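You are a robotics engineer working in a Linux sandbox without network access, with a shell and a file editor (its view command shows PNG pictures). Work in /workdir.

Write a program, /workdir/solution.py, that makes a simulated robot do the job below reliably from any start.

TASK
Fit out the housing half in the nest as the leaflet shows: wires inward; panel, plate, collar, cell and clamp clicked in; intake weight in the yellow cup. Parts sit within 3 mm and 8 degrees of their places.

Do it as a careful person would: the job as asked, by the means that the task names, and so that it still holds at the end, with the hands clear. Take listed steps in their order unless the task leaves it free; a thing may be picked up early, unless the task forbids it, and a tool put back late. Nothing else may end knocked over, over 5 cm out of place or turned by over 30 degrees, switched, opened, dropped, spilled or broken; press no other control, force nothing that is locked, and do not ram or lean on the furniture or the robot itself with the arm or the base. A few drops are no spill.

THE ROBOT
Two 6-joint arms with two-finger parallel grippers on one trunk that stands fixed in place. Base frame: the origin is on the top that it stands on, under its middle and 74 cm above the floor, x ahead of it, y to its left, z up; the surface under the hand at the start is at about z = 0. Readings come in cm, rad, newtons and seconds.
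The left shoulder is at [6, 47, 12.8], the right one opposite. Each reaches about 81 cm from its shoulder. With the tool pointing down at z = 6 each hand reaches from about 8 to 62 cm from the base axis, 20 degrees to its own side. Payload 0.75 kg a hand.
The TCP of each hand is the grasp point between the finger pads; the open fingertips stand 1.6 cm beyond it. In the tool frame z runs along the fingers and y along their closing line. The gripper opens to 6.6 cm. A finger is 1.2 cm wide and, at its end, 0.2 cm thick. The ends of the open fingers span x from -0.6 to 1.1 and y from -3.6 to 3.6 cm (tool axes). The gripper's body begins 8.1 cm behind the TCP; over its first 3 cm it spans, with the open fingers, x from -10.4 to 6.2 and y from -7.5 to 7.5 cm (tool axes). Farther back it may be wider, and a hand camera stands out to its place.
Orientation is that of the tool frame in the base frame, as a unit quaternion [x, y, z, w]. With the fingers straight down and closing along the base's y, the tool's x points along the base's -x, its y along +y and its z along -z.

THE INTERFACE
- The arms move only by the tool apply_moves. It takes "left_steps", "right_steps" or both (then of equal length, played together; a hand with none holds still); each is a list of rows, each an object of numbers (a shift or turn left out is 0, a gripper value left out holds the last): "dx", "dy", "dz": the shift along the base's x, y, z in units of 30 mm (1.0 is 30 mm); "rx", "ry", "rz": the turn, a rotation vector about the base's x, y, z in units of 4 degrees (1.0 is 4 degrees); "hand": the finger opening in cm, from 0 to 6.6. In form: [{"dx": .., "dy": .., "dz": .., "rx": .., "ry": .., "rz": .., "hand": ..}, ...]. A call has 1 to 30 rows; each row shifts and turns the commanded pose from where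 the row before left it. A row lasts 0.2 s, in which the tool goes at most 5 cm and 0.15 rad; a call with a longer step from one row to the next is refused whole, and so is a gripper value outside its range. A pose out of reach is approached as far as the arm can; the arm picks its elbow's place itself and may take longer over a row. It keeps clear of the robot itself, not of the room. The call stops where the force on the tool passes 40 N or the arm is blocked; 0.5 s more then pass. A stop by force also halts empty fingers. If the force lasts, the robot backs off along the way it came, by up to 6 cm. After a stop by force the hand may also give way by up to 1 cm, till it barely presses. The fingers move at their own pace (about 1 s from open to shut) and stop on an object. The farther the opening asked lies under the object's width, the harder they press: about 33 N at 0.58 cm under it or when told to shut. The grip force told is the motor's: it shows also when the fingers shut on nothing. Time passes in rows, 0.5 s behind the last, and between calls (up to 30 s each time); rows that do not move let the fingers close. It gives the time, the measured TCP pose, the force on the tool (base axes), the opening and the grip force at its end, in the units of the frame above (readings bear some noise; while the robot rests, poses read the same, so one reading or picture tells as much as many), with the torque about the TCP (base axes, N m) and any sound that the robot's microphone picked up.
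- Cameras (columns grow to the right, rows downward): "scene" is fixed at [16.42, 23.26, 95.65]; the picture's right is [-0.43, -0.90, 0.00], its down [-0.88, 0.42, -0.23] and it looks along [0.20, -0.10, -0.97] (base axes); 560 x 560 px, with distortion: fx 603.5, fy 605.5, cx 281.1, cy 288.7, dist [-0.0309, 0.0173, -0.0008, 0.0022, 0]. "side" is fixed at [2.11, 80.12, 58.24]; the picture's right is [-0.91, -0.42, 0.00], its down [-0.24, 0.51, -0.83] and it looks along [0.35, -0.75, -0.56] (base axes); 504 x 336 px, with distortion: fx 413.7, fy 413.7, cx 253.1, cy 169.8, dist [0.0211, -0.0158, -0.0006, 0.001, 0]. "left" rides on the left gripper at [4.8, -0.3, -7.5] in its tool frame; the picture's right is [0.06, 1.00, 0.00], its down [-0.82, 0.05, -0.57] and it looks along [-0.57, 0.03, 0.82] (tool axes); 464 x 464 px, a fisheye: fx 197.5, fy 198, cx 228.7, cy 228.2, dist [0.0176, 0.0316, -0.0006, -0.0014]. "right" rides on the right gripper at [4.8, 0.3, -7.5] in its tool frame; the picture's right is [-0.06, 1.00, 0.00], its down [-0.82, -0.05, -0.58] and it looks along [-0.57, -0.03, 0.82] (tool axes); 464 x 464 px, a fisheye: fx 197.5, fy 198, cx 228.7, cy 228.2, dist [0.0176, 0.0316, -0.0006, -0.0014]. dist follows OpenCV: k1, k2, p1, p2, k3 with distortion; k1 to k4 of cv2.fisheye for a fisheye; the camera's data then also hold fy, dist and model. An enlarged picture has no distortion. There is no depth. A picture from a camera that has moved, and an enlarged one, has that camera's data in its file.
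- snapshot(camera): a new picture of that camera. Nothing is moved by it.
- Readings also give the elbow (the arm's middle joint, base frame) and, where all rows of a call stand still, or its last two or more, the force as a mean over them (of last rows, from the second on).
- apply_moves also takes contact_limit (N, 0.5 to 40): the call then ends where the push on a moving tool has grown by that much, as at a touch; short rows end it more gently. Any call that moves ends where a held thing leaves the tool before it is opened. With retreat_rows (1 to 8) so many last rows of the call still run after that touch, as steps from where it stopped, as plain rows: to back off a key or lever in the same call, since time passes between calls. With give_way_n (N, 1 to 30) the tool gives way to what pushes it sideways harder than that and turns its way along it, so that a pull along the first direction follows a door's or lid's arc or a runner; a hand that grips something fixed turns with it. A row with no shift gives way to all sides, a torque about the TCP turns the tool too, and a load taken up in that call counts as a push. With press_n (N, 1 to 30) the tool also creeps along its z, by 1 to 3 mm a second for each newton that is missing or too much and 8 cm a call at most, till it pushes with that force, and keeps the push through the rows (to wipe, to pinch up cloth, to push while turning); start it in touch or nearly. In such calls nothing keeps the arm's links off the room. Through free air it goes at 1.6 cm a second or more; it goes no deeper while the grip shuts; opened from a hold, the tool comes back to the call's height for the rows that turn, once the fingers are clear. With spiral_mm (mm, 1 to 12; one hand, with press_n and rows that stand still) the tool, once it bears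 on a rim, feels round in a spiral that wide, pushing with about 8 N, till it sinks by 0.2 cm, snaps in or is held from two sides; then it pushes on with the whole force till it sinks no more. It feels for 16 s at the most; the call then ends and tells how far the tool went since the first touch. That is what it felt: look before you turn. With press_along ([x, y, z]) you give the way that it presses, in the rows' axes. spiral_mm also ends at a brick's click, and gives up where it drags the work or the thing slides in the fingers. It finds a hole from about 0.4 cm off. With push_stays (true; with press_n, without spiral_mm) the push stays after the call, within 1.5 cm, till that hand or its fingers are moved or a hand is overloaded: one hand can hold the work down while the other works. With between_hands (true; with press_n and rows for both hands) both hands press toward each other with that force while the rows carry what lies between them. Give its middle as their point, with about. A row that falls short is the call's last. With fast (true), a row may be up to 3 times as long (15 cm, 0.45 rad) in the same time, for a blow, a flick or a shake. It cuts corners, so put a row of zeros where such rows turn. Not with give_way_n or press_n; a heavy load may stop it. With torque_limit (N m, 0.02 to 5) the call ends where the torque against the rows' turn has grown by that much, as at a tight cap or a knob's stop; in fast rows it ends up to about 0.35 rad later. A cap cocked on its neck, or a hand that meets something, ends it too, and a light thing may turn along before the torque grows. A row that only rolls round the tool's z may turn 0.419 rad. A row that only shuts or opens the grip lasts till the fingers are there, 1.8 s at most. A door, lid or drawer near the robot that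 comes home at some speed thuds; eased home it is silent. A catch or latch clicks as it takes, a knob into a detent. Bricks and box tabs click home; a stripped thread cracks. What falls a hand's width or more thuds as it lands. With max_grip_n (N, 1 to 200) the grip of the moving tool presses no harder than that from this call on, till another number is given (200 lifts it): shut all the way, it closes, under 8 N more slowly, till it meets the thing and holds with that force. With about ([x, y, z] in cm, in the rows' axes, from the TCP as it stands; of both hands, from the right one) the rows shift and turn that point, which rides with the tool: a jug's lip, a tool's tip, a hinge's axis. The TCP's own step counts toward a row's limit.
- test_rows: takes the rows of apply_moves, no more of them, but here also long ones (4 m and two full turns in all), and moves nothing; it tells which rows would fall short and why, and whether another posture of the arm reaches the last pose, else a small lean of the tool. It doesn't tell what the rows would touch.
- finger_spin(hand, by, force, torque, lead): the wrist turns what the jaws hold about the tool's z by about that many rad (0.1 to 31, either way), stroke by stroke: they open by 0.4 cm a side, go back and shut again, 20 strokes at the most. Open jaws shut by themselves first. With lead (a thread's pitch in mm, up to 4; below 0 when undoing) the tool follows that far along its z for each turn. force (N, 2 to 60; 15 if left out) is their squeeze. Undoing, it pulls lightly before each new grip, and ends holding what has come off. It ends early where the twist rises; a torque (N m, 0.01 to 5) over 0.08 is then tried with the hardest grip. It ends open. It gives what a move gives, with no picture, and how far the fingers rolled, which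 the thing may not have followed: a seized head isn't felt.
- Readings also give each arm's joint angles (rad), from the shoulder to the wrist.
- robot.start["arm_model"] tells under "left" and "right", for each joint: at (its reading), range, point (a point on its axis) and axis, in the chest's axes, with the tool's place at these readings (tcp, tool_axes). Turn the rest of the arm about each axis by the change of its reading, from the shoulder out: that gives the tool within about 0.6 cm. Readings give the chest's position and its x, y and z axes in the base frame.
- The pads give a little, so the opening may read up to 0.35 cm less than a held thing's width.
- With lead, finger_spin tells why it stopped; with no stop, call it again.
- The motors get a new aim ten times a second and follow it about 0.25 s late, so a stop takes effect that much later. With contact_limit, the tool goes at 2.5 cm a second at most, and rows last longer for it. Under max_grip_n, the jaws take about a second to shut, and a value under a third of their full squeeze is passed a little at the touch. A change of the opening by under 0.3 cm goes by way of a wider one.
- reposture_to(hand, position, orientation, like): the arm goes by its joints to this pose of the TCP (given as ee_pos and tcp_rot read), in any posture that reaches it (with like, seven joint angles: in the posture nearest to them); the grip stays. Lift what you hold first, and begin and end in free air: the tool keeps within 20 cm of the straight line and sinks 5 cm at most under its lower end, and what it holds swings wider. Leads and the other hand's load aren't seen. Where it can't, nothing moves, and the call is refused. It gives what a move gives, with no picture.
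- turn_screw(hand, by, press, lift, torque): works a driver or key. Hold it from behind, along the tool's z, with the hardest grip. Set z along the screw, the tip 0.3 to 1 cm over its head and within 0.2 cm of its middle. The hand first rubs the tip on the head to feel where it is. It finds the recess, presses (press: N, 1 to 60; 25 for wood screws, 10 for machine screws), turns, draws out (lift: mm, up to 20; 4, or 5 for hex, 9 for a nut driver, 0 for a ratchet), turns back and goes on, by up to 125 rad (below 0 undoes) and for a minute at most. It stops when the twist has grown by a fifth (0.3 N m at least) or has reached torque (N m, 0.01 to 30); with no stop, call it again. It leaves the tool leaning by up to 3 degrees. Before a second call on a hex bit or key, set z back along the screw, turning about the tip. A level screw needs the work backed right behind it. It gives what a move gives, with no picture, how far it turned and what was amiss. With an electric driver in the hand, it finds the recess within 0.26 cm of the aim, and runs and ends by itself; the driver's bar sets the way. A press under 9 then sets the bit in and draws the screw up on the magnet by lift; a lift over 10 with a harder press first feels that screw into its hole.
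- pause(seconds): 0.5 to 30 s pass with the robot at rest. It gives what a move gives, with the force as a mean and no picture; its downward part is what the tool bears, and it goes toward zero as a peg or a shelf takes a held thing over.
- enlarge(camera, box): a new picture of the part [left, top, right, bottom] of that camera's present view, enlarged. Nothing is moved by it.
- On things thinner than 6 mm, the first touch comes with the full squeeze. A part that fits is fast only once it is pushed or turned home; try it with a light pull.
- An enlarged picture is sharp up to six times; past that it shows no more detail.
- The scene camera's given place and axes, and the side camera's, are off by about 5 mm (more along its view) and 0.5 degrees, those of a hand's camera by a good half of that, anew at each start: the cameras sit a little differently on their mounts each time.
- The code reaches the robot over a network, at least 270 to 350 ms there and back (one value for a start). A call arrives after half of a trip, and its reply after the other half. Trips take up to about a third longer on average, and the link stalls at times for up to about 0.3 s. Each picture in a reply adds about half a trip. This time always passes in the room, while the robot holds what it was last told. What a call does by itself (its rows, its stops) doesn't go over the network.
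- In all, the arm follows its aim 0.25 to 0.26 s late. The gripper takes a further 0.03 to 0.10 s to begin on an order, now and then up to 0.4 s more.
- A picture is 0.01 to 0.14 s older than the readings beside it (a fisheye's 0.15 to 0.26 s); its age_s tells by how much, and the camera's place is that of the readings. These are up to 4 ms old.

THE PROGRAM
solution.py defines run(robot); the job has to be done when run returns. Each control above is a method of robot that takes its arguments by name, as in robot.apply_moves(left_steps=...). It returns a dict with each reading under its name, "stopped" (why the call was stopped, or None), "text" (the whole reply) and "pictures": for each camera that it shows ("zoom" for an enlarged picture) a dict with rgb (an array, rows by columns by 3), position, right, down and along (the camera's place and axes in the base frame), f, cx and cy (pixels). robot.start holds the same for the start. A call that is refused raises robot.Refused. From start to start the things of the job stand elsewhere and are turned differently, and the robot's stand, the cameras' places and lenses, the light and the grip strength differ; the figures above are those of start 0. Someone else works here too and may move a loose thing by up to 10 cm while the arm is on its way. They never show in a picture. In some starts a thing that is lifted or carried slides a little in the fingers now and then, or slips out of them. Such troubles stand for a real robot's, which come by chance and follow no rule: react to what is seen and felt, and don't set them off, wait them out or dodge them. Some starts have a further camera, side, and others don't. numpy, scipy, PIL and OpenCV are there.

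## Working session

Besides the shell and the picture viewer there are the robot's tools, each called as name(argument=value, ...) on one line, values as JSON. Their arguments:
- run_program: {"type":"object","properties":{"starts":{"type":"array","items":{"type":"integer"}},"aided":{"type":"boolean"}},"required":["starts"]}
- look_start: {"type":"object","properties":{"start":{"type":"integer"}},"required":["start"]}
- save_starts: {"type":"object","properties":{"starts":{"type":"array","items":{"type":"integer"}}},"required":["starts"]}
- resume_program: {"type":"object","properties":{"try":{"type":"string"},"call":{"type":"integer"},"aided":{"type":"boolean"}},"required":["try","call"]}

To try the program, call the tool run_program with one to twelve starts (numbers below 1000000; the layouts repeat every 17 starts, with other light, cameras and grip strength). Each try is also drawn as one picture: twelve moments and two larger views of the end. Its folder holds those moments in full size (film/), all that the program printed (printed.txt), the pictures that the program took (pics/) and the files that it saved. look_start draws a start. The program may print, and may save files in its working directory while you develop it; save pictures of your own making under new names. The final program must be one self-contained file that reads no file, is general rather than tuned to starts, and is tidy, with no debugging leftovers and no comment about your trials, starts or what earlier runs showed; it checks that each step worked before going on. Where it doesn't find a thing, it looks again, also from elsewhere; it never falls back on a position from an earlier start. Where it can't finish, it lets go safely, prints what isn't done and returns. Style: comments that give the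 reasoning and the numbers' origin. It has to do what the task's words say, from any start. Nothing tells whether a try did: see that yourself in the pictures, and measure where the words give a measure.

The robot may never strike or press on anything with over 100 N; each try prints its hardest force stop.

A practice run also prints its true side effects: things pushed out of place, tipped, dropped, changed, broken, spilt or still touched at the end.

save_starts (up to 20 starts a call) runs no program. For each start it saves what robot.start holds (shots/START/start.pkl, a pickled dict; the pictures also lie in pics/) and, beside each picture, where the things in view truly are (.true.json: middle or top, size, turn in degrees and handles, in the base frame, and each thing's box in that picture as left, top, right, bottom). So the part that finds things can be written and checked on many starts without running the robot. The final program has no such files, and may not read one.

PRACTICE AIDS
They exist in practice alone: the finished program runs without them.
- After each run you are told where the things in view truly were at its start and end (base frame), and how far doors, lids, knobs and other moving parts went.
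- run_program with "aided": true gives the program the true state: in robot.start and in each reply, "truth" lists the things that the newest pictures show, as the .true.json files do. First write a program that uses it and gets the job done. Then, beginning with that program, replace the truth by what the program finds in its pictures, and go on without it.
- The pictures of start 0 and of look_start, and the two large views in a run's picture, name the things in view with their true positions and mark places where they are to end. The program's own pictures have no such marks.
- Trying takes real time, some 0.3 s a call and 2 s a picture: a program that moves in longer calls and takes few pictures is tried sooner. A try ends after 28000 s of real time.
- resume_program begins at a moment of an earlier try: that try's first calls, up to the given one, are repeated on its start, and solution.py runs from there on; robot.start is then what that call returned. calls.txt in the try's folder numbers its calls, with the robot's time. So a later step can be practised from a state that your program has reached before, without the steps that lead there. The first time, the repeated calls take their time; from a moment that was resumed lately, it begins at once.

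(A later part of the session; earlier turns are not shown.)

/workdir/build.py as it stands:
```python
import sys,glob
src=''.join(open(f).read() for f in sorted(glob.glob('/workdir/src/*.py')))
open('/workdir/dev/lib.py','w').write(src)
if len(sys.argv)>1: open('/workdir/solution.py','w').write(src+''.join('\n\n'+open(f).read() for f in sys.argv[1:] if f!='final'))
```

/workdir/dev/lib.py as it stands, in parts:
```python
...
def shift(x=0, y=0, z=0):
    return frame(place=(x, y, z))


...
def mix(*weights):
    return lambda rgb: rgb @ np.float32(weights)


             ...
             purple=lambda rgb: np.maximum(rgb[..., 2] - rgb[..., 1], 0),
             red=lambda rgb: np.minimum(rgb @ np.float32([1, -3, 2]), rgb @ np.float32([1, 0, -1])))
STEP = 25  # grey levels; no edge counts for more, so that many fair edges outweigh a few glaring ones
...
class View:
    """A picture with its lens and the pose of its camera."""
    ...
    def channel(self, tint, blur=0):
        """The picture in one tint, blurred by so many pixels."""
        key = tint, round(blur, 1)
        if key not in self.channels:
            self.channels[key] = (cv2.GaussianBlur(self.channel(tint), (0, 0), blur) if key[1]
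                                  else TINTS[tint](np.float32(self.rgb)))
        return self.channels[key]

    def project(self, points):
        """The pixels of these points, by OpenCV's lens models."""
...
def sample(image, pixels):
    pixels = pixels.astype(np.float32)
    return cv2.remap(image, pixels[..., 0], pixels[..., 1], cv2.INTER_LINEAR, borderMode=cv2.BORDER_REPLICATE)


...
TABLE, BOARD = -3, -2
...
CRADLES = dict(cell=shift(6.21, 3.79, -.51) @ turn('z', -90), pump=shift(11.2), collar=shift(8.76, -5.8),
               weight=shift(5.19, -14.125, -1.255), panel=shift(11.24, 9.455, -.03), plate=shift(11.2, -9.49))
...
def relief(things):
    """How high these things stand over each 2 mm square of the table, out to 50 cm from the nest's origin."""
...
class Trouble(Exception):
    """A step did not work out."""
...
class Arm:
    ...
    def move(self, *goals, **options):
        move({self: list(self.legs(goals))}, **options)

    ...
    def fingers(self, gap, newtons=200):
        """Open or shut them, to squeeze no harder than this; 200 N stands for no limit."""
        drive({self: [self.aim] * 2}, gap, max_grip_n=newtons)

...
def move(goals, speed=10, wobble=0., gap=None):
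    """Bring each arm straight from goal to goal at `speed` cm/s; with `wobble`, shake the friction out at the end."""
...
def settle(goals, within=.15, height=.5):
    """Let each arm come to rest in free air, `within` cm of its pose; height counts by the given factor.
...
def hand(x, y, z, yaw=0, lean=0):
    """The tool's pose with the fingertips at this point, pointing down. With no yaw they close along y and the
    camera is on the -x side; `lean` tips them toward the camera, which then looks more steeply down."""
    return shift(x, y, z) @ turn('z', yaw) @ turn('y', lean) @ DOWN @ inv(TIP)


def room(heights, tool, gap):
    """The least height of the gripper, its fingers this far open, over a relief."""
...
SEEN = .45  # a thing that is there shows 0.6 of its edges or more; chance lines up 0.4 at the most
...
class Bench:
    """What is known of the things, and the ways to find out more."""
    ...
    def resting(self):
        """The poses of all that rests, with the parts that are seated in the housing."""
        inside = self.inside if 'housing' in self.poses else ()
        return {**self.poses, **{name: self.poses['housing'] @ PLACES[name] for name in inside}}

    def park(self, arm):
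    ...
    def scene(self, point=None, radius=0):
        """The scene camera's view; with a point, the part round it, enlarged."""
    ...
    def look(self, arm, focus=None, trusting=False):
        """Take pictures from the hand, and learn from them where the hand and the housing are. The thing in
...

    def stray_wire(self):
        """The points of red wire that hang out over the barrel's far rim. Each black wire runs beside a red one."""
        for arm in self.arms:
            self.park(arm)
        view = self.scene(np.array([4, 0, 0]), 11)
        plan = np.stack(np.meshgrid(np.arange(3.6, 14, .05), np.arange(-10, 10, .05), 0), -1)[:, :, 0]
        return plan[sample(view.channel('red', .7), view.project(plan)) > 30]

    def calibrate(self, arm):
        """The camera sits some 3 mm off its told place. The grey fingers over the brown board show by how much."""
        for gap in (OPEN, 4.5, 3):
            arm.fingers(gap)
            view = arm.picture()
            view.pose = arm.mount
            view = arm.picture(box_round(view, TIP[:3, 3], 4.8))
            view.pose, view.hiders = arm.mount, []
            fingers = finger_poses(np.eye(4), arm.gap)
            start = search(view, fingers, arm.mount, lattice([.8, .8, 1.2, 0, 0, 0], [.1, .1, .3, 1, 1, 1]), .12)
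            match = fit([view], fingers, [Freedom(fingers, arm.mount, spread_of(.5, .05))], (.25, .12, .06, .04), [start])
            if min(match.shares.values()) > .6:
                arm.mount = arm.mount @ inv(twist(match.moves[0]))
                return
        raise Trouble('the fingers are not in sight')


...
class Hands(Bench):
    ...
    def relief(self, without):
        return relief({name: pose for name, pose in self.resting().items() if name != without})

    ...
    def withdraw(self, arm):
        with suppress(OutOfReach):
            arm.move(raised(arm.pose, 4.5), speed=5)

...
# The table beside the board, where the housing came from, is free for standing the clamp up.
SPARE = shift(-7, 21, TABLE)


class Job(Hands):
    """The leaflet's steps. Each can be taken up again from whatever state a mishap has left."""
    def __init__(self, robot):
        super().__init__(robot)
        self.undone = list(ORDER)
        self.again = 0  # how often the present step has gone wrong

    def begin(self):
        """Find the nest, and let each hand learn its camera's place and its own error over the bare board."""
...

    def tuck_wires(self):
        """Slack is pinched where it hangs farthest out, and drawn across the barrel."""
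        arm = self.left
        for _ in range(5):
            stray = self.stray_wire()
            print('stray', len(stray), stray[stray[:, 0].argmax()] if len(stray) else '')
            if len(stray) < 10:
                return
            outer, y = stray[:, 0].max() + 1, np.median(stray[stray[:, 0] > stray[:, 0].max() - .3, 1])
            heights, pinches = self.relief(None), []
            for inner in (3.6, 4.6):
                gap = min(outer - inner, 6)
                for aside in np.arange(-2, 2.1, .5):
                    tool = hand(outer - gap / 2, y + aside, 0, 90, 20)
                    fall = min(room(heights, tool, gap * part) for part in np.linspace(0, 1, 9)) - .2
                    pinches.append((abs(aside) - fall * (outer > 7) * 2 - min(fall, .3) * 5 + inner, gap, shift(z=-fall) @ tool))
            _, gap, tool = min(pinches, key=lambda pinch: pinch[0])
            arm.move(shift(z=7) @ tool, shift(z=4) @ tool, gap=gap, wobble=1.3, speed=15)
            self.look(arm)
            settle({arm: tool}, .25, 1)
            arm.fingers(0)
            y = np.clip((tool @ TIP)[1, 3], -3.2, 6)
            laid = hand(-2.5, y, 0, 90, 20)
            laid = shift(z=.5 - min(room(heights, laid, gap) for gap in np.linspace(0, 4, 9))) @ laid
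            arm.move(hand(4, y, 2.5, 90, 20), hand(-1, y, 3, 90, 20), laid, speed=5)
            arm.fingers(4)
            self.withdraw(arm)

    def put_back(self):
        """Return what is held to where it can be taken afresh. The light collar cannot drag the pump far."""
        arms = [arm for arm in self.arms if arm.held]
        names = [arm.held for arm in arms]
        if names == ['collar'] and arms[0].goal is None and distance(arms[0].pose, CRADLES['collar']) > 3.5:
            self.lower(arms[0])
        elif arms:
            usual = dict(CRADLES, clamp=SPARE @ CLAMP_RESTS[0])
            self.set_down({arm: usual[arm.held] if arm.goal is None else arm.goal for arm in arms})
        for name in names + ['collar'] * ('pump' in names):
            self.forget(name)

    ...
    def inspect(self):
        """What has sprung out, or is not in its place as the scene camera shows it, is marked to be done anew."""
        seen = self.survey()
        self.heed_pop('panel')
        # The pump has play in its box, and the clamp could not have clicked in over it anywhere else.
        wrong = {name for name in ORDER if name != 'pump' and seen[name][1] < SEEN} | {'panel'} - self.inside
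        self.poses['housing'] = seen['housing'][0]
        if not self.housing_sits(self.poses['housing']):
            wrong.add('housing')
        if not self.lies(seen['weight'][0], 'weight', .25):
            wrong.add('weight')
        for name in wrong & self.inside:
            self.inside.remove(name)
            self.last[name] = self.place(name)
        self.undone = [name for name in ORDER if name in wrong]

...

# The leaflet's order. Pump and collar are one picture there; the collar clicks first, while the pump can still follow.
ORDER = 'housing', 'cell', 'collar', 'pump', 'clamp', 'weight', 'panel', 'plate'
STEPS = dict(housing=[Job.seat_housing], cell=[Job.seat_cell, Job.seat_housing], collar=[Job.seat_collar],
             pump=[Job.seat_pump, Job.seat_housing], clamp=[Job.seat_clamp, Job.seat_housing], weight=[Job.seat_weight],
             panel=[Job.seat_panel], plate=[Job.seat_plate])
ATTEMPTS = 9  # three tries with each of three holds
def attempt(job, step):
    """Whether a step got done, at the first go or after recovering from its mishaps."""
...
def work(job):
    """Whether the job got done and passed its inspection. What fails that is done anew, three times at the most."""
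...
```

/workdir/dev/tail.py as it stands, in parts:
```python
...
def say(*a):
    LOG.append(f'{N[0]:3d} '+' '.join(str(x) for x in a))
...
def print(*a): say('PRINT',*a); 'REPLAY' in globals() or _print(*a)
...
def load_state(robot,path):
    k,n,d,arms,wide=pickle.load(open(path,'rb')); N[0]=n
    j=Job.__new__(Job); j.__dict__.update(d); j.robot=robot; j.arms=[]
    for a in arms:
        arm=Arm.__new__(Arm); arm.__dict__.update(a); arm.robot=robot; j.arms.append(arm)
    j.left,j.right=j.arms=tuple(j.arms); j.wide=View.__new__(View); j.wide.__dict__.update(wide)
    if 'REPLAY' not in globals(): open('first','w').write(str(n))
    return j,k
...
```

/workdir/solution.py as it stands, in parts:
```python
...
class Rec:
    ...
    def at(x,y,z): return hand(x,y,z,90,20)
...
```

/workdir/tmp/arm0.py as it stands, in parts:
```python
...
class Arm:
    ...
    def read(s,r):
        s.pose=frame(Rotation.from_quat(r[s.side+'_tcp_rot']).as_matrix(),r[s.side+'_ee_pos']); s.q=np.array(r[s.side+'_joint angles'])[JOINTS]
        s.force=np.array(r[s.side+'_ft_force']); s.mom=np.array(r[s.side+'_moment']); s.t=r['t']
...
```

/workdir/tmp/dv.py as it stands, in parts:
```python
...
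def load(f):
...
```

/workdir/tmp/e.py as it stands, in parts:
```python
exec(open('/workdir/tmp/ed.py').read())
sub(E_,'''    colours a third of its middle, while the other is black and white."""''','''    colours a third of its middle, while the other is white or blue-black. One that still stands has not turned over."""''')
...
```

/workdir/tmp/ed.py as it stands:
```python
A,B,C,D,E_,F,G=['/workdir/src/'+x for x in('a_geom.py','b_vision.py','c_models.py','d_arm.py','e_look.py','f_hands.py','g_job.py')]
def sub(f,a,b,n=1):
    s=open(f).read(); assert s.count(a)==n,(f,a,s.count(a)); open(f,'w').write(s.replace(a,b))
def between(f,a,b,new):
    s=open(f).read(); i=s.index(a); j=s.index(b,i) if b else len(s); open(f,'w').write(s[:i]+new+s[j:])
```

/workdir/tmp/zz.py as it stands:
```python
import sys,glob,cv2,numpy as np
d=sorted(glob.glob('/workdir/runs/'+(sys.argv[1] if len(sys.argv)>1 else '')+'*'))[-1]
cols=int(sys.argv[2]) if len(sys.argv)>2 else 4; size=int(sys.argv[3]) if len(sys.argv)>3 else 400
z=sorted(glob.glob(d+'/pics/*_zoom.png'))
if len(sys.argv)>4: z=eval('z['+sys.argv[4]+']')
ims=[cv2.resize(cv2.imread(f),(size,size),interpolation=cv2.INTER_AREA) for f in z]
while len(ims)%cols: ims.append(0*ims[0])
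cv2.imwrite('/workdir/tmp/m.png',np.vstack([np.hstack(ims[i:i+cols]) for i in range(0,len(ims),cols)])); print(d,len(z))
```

View /workdir/tmp/m.png

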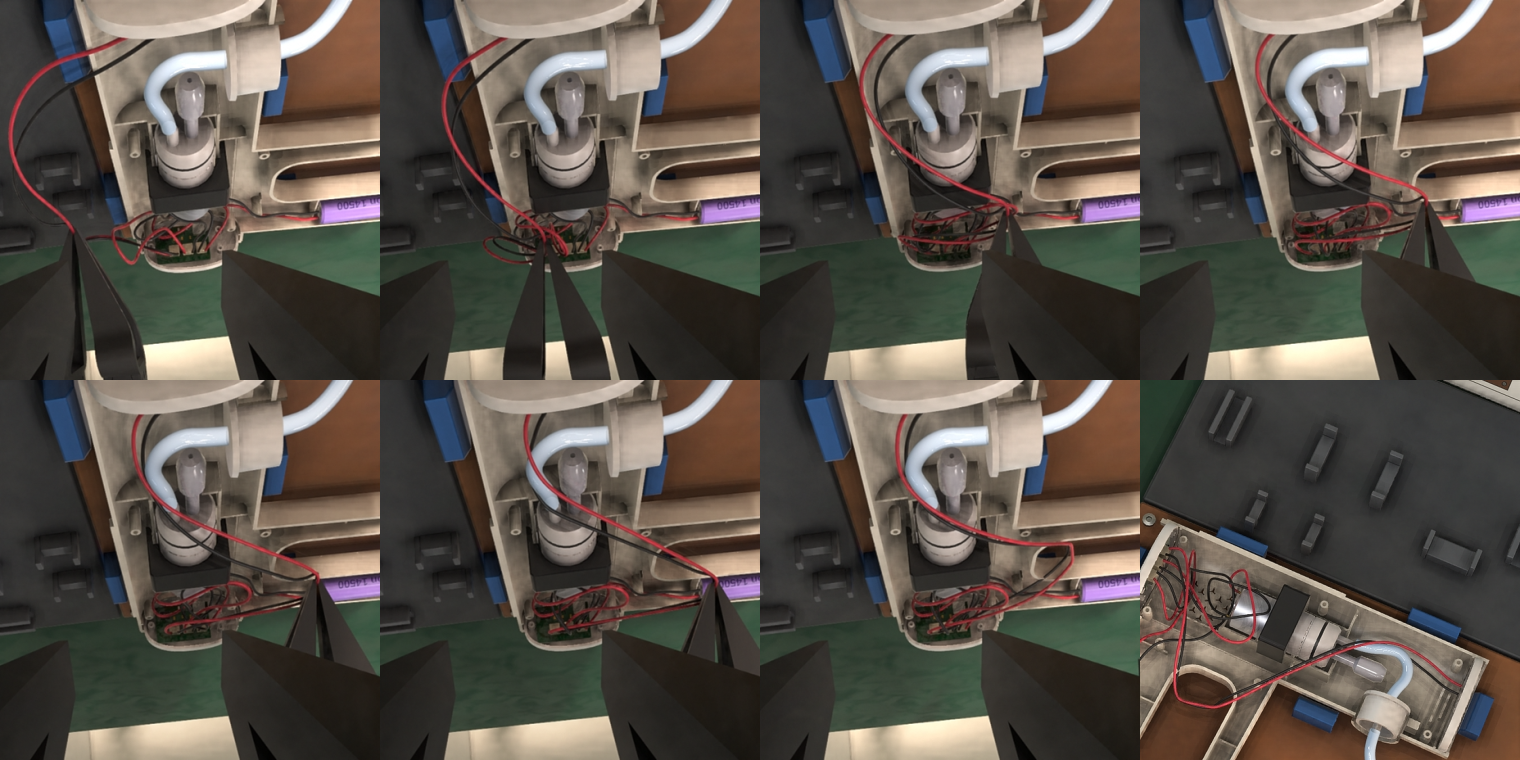

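```bash
cd /workdir && cp src_v10/d_arm.py src/d_arm.py && python3 - <<'E'
exec(open('/workdir/tmp/ed.py').read())
between(E_,"    def stray_wire(self):","    def calibrate(",'''    def stray_wire(self):
        """Points (x, y) along the outermost wire that hangs out toward the tray. Black does not show there, but each
        black wire runs beside a red one. Seen aslant, a loop that stands over the rim seems to be 7 mm past it."""
        for arm in self.arms:
            self.park(arm)
        view, xs, ys = self.scene(np.array([6, 0, 0]), 11), np.arange(4, 14, .05), np.arange(-8, 8, .25)
        plan = np.stack(np.broadcast_arrays(xs[None], ys[:, None], 0), -1)
        # In this tint a red wire has 45 grey levels or more, and board and tray next to none.
        red = sample(view.channel('red', .7), view.project(plan)) > 30
        return [(xs[row].max(), y) for y, row in zip(ys, red) if row.any()]

''')
sub(B,"red=lambda rgb: np.minimum(rgb @ np.float32([1, -3, 2]), rgb @ np.float32([1, 0, -1])))","red=lambda rgb: np.minimum(mix(1, -3, 2)(rgb), mix(1, 0, -1)(rgb)))")
between(G,"    def tuck_wires(self):","    def put_back(",'''    def tuck_wires(self):
        """Slack that has stayed on the tray is drawn into the housing, where it stays as it is laid."""
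        while self.pinches < PINCHES and (stray := self.stray_wire()):
            self.pinches += 1
            self.draw_in(stray)

    def draw_in(self, stray):
        """Pinch the wires at one of these points and lay them across the barrel."""
        arm, heights = self.left, relief(self.resting())
        gap, gaps = 3.2, np.linspace(0, 3.6, 7)

        def lowest(x, y, spare):
            tool = hand(x, y, 0, 90, 20)
            return shift(z=spare - min(room(heights, shift(y=aside) @ tool, way) for way in gaps for aside in (-.4, .4))) @ tool

        # The black wire lies up to 1.5 cm inside the red one, and the inner finger has to stay outside the rim.
        pinches = {(x, y): lowest(max(x - .4, 5.3), y, .25) for x, y in stray}
        # Best is where the fingers get low and the wires are well out, and of those places the one between the cell's
        # saddles: from there the whole bow comes in, and the fingers sweep the motor's loop in too.
        x, y = min(pinches, key=lambda at: pinches[at][2, 3] - min(at[0], 6) + .2 * abs(at[1] - CRADLES['cell'][1, 3]))
        arm.move(shift(z=8) @ pinches[x, y], shift(z=5) @ pinches[x, y], gap=gap, speed=15, wobble=1.3)
        self.look(arm)
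        settle({arm: pinches[x, y]}, .25, 1)
        try:
            arm.fingers(0)
            if arm.gap > .4:
                raise Trouble('the fingers have met more than wires')
            # Taken no farther than its mirror image in the line between its ends (x = 1.5), a wire cannot go taut.
            # It springs back by 1 cm, which leaves it inside the near rim. The way clears the clamp by 6 mm.
            inner = max(3 - x, -3.6)
            arm.move(*(hand(across, y, 2.2, 90, 20) for across in (x - 1, inner + .5)), lowest(inner, y, .4), speed=4)
        finally:
            arm.fingers(gap)
        self.withdraw(arm)

''')
sub(G,'''SPARE = shift(-7, 21, TABLE)
''','''SPARE = shift(-7, 21, TABLE)
PINCHES = 4  # one draws in the whole bow of the lamp's wires; the others are for what it misses
''')
sub(G,'''        self.again = 0  # how often the present step has gone wrong
''','''        self.again = 0    # how often the present step has gone wrong
        self.pinches = 0  # how often wires have been drawn in
''')
sub(G,'''        wrong = {name for name in ORDER if name != 'pump' and seen[name][1] < SEEN} | {'panel'} - self.inside
''','''        wrong = {name for name in seen if name != 'pump' and seen[name][1] < SEEN} | {'panel'} - self.inside
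''')
sub(G,'''            wrong.add('weight')
''','''            wrong.add('weight')
        if self.stray_wire():
            wrong.add('wires')
''')
sub(G,"'weight', 'panel', 'plate'\nSTEPS","'weight', 'panel', 'plate', 'wires'\nSTEPS")
sub(G,"plate=[Job.seat_plate])","plate=[Job.seat_plate], wires=[Job.tuck_wires])")
sub(G,"while the pump can still follow.\n","while the pump can still follow.\n# Each part goes in with its wires facing inward; their slack can follow only once both ends are seated.\n")
E
cat >> dev/tail.py <<'E'
_stray=Bench.stray_wire
def stray_wire(j):
    s=_stray(j); say('stray',len(s),np.array(max(s)) if s else ''); return s
Bench.stray_wire=stray_wire
E
echo 'def main(robot): whole(robot)' > tmp/main.py; python3 build.py dev/tail.py tmp/main.py; awk 'length>125' dev/lib.py; python3 -c "import sys;sys.path.insert(0,'dev');import lib"; cat > tmp/main.py <<'E'
def main(robot):
    j,k=load_state(robot,'/workdir/runs/044_start223/state_177.pkl'); j.pinches=0
    j.undone=['wires']; Job.begin=lambda j:None
    print(work(j)); attempt(j,Job.finish)
E
python3 build.py dev/tail.py tmp/main.py
```

```text
            return shift(z=spare - min(room(heights, shift(y=aside) @ tool, way) for way in gaps for aside in (-.4, .4))) @ tool
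```

resume_program(try="044_start223", call=177, aided=true)

```text
start 223: the program ran to its end; ended at 617 s after 63 calls; force stops 0; side effects: none; picture: runs/055_start223/film.png
truly, at the start (base frame, cm): bare housing half middle [40.2, 36.0, 0.8], turned -92.0 degrees; leaded pump middle [46.7, 9.7, 3.0], turned -90.0 degrees; piped intake weight middle [40.7, -3.6, 1.7], turned 90.0 degrees; leaded switch panel middle [46.7, 19.4, 3.0], turned -90.0 degrees; leaded lamp plate middle [46.7, 0.5, 3.0], turned -90.0 degrees; leaded battery cell middle [41.7, 13.8, 2.5], turned -180.0 degrees; piped bottle collar middle [44.3, 4.2, 3.0], turned -90.0 degrees; pump clamp middle [25.4, 33.0, 1.3], turned -85.0 degrees; crank case middle [35.5, -13.5, 3.6], turned -90.0 degrees; large motor middle [44.0, -13.5, 3.2], turned -90.0 degrees; short intake tube middle [41.2, 1.4, 2.0]; diaphragm holder middle [27.0, -16.5, 0.7], turned -90.0 degrees; wobble plate middle [37.0, -21.5, 0.9], turned -90.0 degrees; short feed tube middle [46.9, 5.0, 3.3]; black cell wire middle [43.6, 11.7, 1.7]; red cell wire middle [43.4, 12.2, 1.7]
truly, at the end (base frame, cm): bare housing half middle [29.5, 10.1, 2.0], turned -91.0 degrees; leaded pump middle [35.4, 9.8, 3.0], turned -90.0 degrees; piped intake weight middle [29.5, -3.6, 1.7], turned 91.0 degrees; leaded switch panel middle [35.5, 19.4, 3.0], turned -91.0 degrees; leaded lamp plate middle [35.3, 0.6, 3.0], turned -89.0 degrees; leaded battery cell middle [25.6, 18.4, 2.5], turned -90.0 degrees; piped bottle collar middle [32.9, 4.3, 3.0], turned -90.0 degrees; pump clamp middle [35.4, 11.4, 3.4], turned -90.0 degrees; diaphragm holder middle [27.0, -16.5, 0.7], turned -90.0 degrees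; wobble plate middle [37.0, -21.5, 0.9], turned -90.0 degrees; crank case middle [35.5, -13.5, 3.6], turned -90.0 degrees; brass cam middle [45.0, -21.5, 0.6], turned -90.0 degrees; valve plate middle [44.5, -43.5, 0.6], turned -90.0 degrees; large motor middle [44.0, -13.5, 3.2], turned -90.0 degrees; pump head middle [44.5, -52.5, 1.2], turned -90.0 degrees; short intake tube middle [30.0, 1.5, 2.0]
faults ['wires']
faults ['wires']
faults ['wires']
faults ['wires']
False
```

```bash
cd /workdir; python3 tmp/zz.py 055 3 450; ./LL 055 0 | tail -22
```

```text
/workdir/runs/055_start223 20
221 fingers left 3.2 -> 3.21 tip [-1.68 5.08 1.47 -0.14 19.48 89.97]
222 STEP inspect
227 fit 6 v3 h0.94[-0.07 0.08 -0.55] weight 1.00/45 [-5.99 -14.01 -1.27 0 0 0.72] n0.87
228 stray 13 [4.85 5.75]
228 PRINT faults ['wires']
228 STEP tuck_wires
228 STEP inspect
231 fit 7 v3 h0.94[-0.07 0.08 -0.56] weight 1.00/45 [-5.99 -14.01 -1.27 0 0 0.72] n0.87
232 stray 13 [4.85 5.75]
232 PRINT faults ['wires']
232 STEP tuck_wires
232 STEP inspect
235 fit 8 v3 h0.94[-0.07 0.08 -0.57] weight 1.00/45 [-5.99 -14.01 -1.27 0 0 0.72] n0.87
236 stray 13 [4.85 5.75]
236 PRINT faults ['wires']
236 STEP tuck_wires
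236 STEP inspect
239 fit 9 v3 h0.94[-0.06 0.08 -0.57] weight 1.00/45 [-5.99 -14.01 -1.27 0 0 0.72] n0.87
240 stray 13 [4.85 5.75]
240 PRINT faults ['wires']
240 PRINT False
240 STEP finish
```

View /workdir/tmp/m.png

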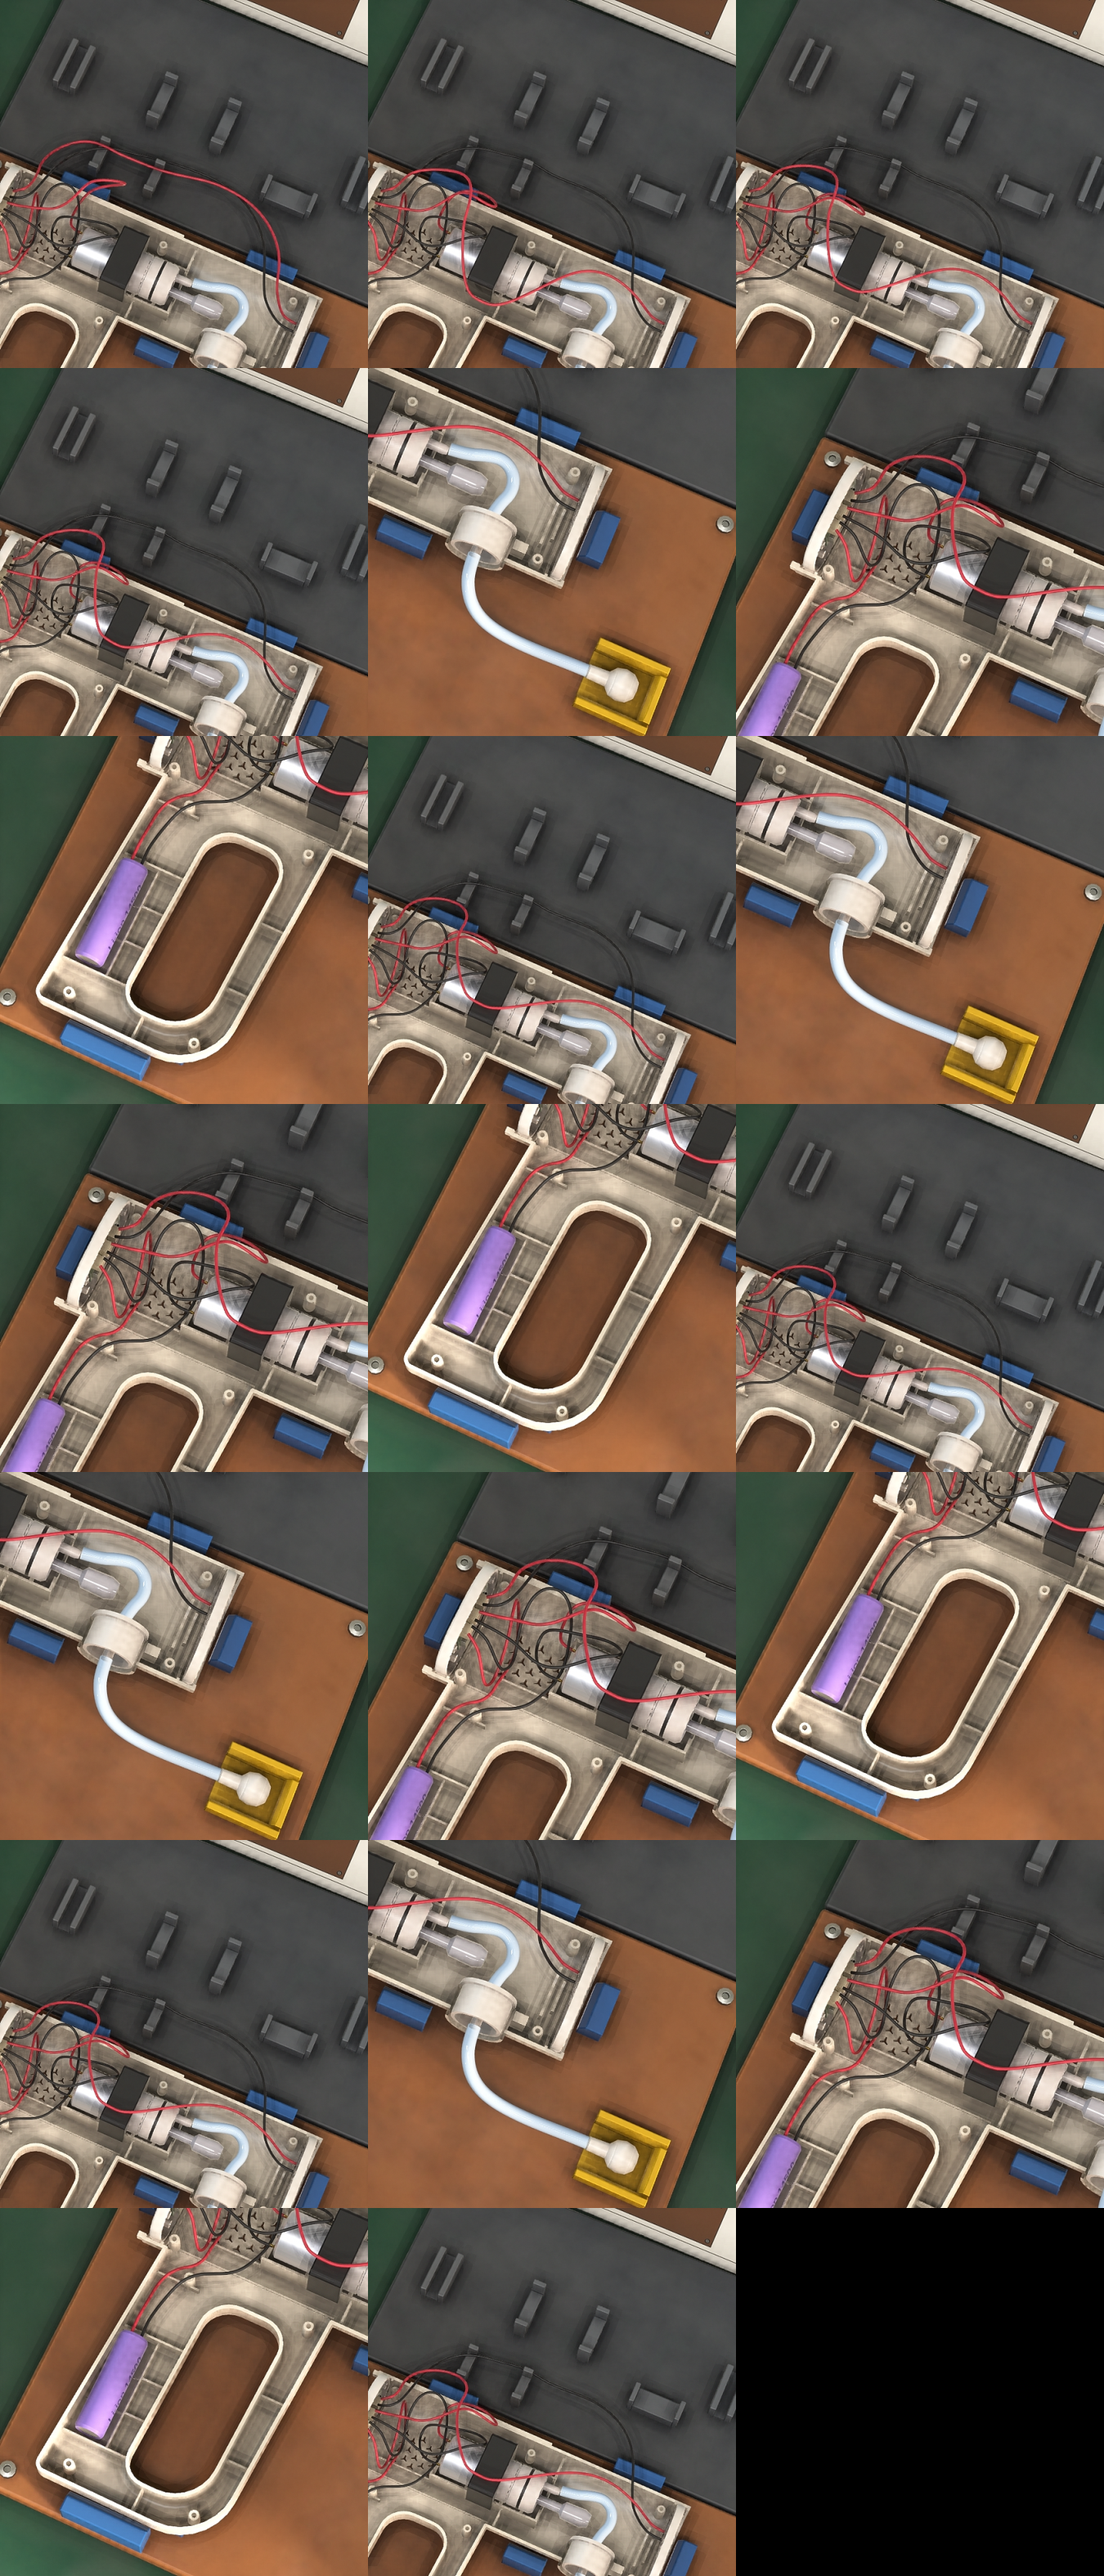

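```bash
cd /workdir && cat > tmp/bw.py <<'E'
import glob,cv2,numpy as np,sys,pickle,json
sys.path.insert(0,'/workdir/dev'); from lib import *
np.set_printoptions(precision=2,suppress=True,linewidth=200)
def view(f,pose):
    p=json.load(open(f[:-3]+'json')); p['rgb']=cv2.imread(f)[...,::-1]; v=View(p); v.pose=pose; return v
def st(d):
    f=max(glob.glob(d+'/state_*'),key=lambda f:int(f.split('_')[-1][:-4])); return pickle.load(open(f,'rb'))[2]
if __name__=='__main__':
  H=relief({'nest':np.eye(4),'housing':np.eye(4)})
  for lean in (20,10,0):
    print(lean,np.array([-min(room(H,hand(6.4,y,0,90,lean),g) for g in np.linspace(0,3.6,7)) for y in np.arange(2.5,5.1,.25)]))
  ims=[]; jobs=[]
  for d in sorted(glob.glob('/workdir/runs/04[45]*')):
    z=sorted(glob.glob(d+'/pics/*_zoom.png'),key=lambda f:int(f.split('/')[-1].split('_')[0])); jobs.append((z[-1],st(d)['scene_pose']))
  P=st('/workdir/runs/044_start223')['scene_pose']
  jobs=jobs[:22]+[(sorted(glob.glob(f'/workdir/runs/{r}*/pics/*_zoom.png'))[-1],P) for r in('055','054')]
  for f,P in jobs:
    v=view(f,P); xs,ys=np.arange(3,11,.05),np.arange(-5,8,.05)
    plan=np.stack(np.broadcast_arrays(xs[None],ys[:,None],-1),-1); px=v.project(plan)
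    g=sample(v.channel('white',.7),px); bg=cv2.medianBlur(np.uint8(g),13).astype(float); bg2=cv2.morphologyEx(g,cv2.MORPH_CLOSE,np.ones((7,7)))
    r=1-g/np.minimum(bg,bg2)
    im=np.uint8(np.clip(sample(np.float32(v.rgb),px)[...,::-1]*2,0,255)); im[r>.15]=(255,0,0); im[r>.25]=(0,255,255); ims.append(im)
  cv2.imwrite('/workdir/tmp/a.png',np.vstack([np.hstack(ims[i:i+8]) for i in range(0,24,8)]))
E
python3 tmp/bw.py
```

```text
20 [-0.68 -0.78 -0.87 -1.35 -1.05 -1.05 -1.05 -1.05 -1.05 -1.05 -0.53]
10 [-0.64 -0.69 -0.73 -1.97 -1.13 -1.13 -1.13 -1.13 -1.13 -1.13 -0.57]
0 [-0.6  -0.6  -0.6  -1.59 -1.85 -1.2  -1.2  -1.2  -1.2  -1.2  -0.6 ]
```

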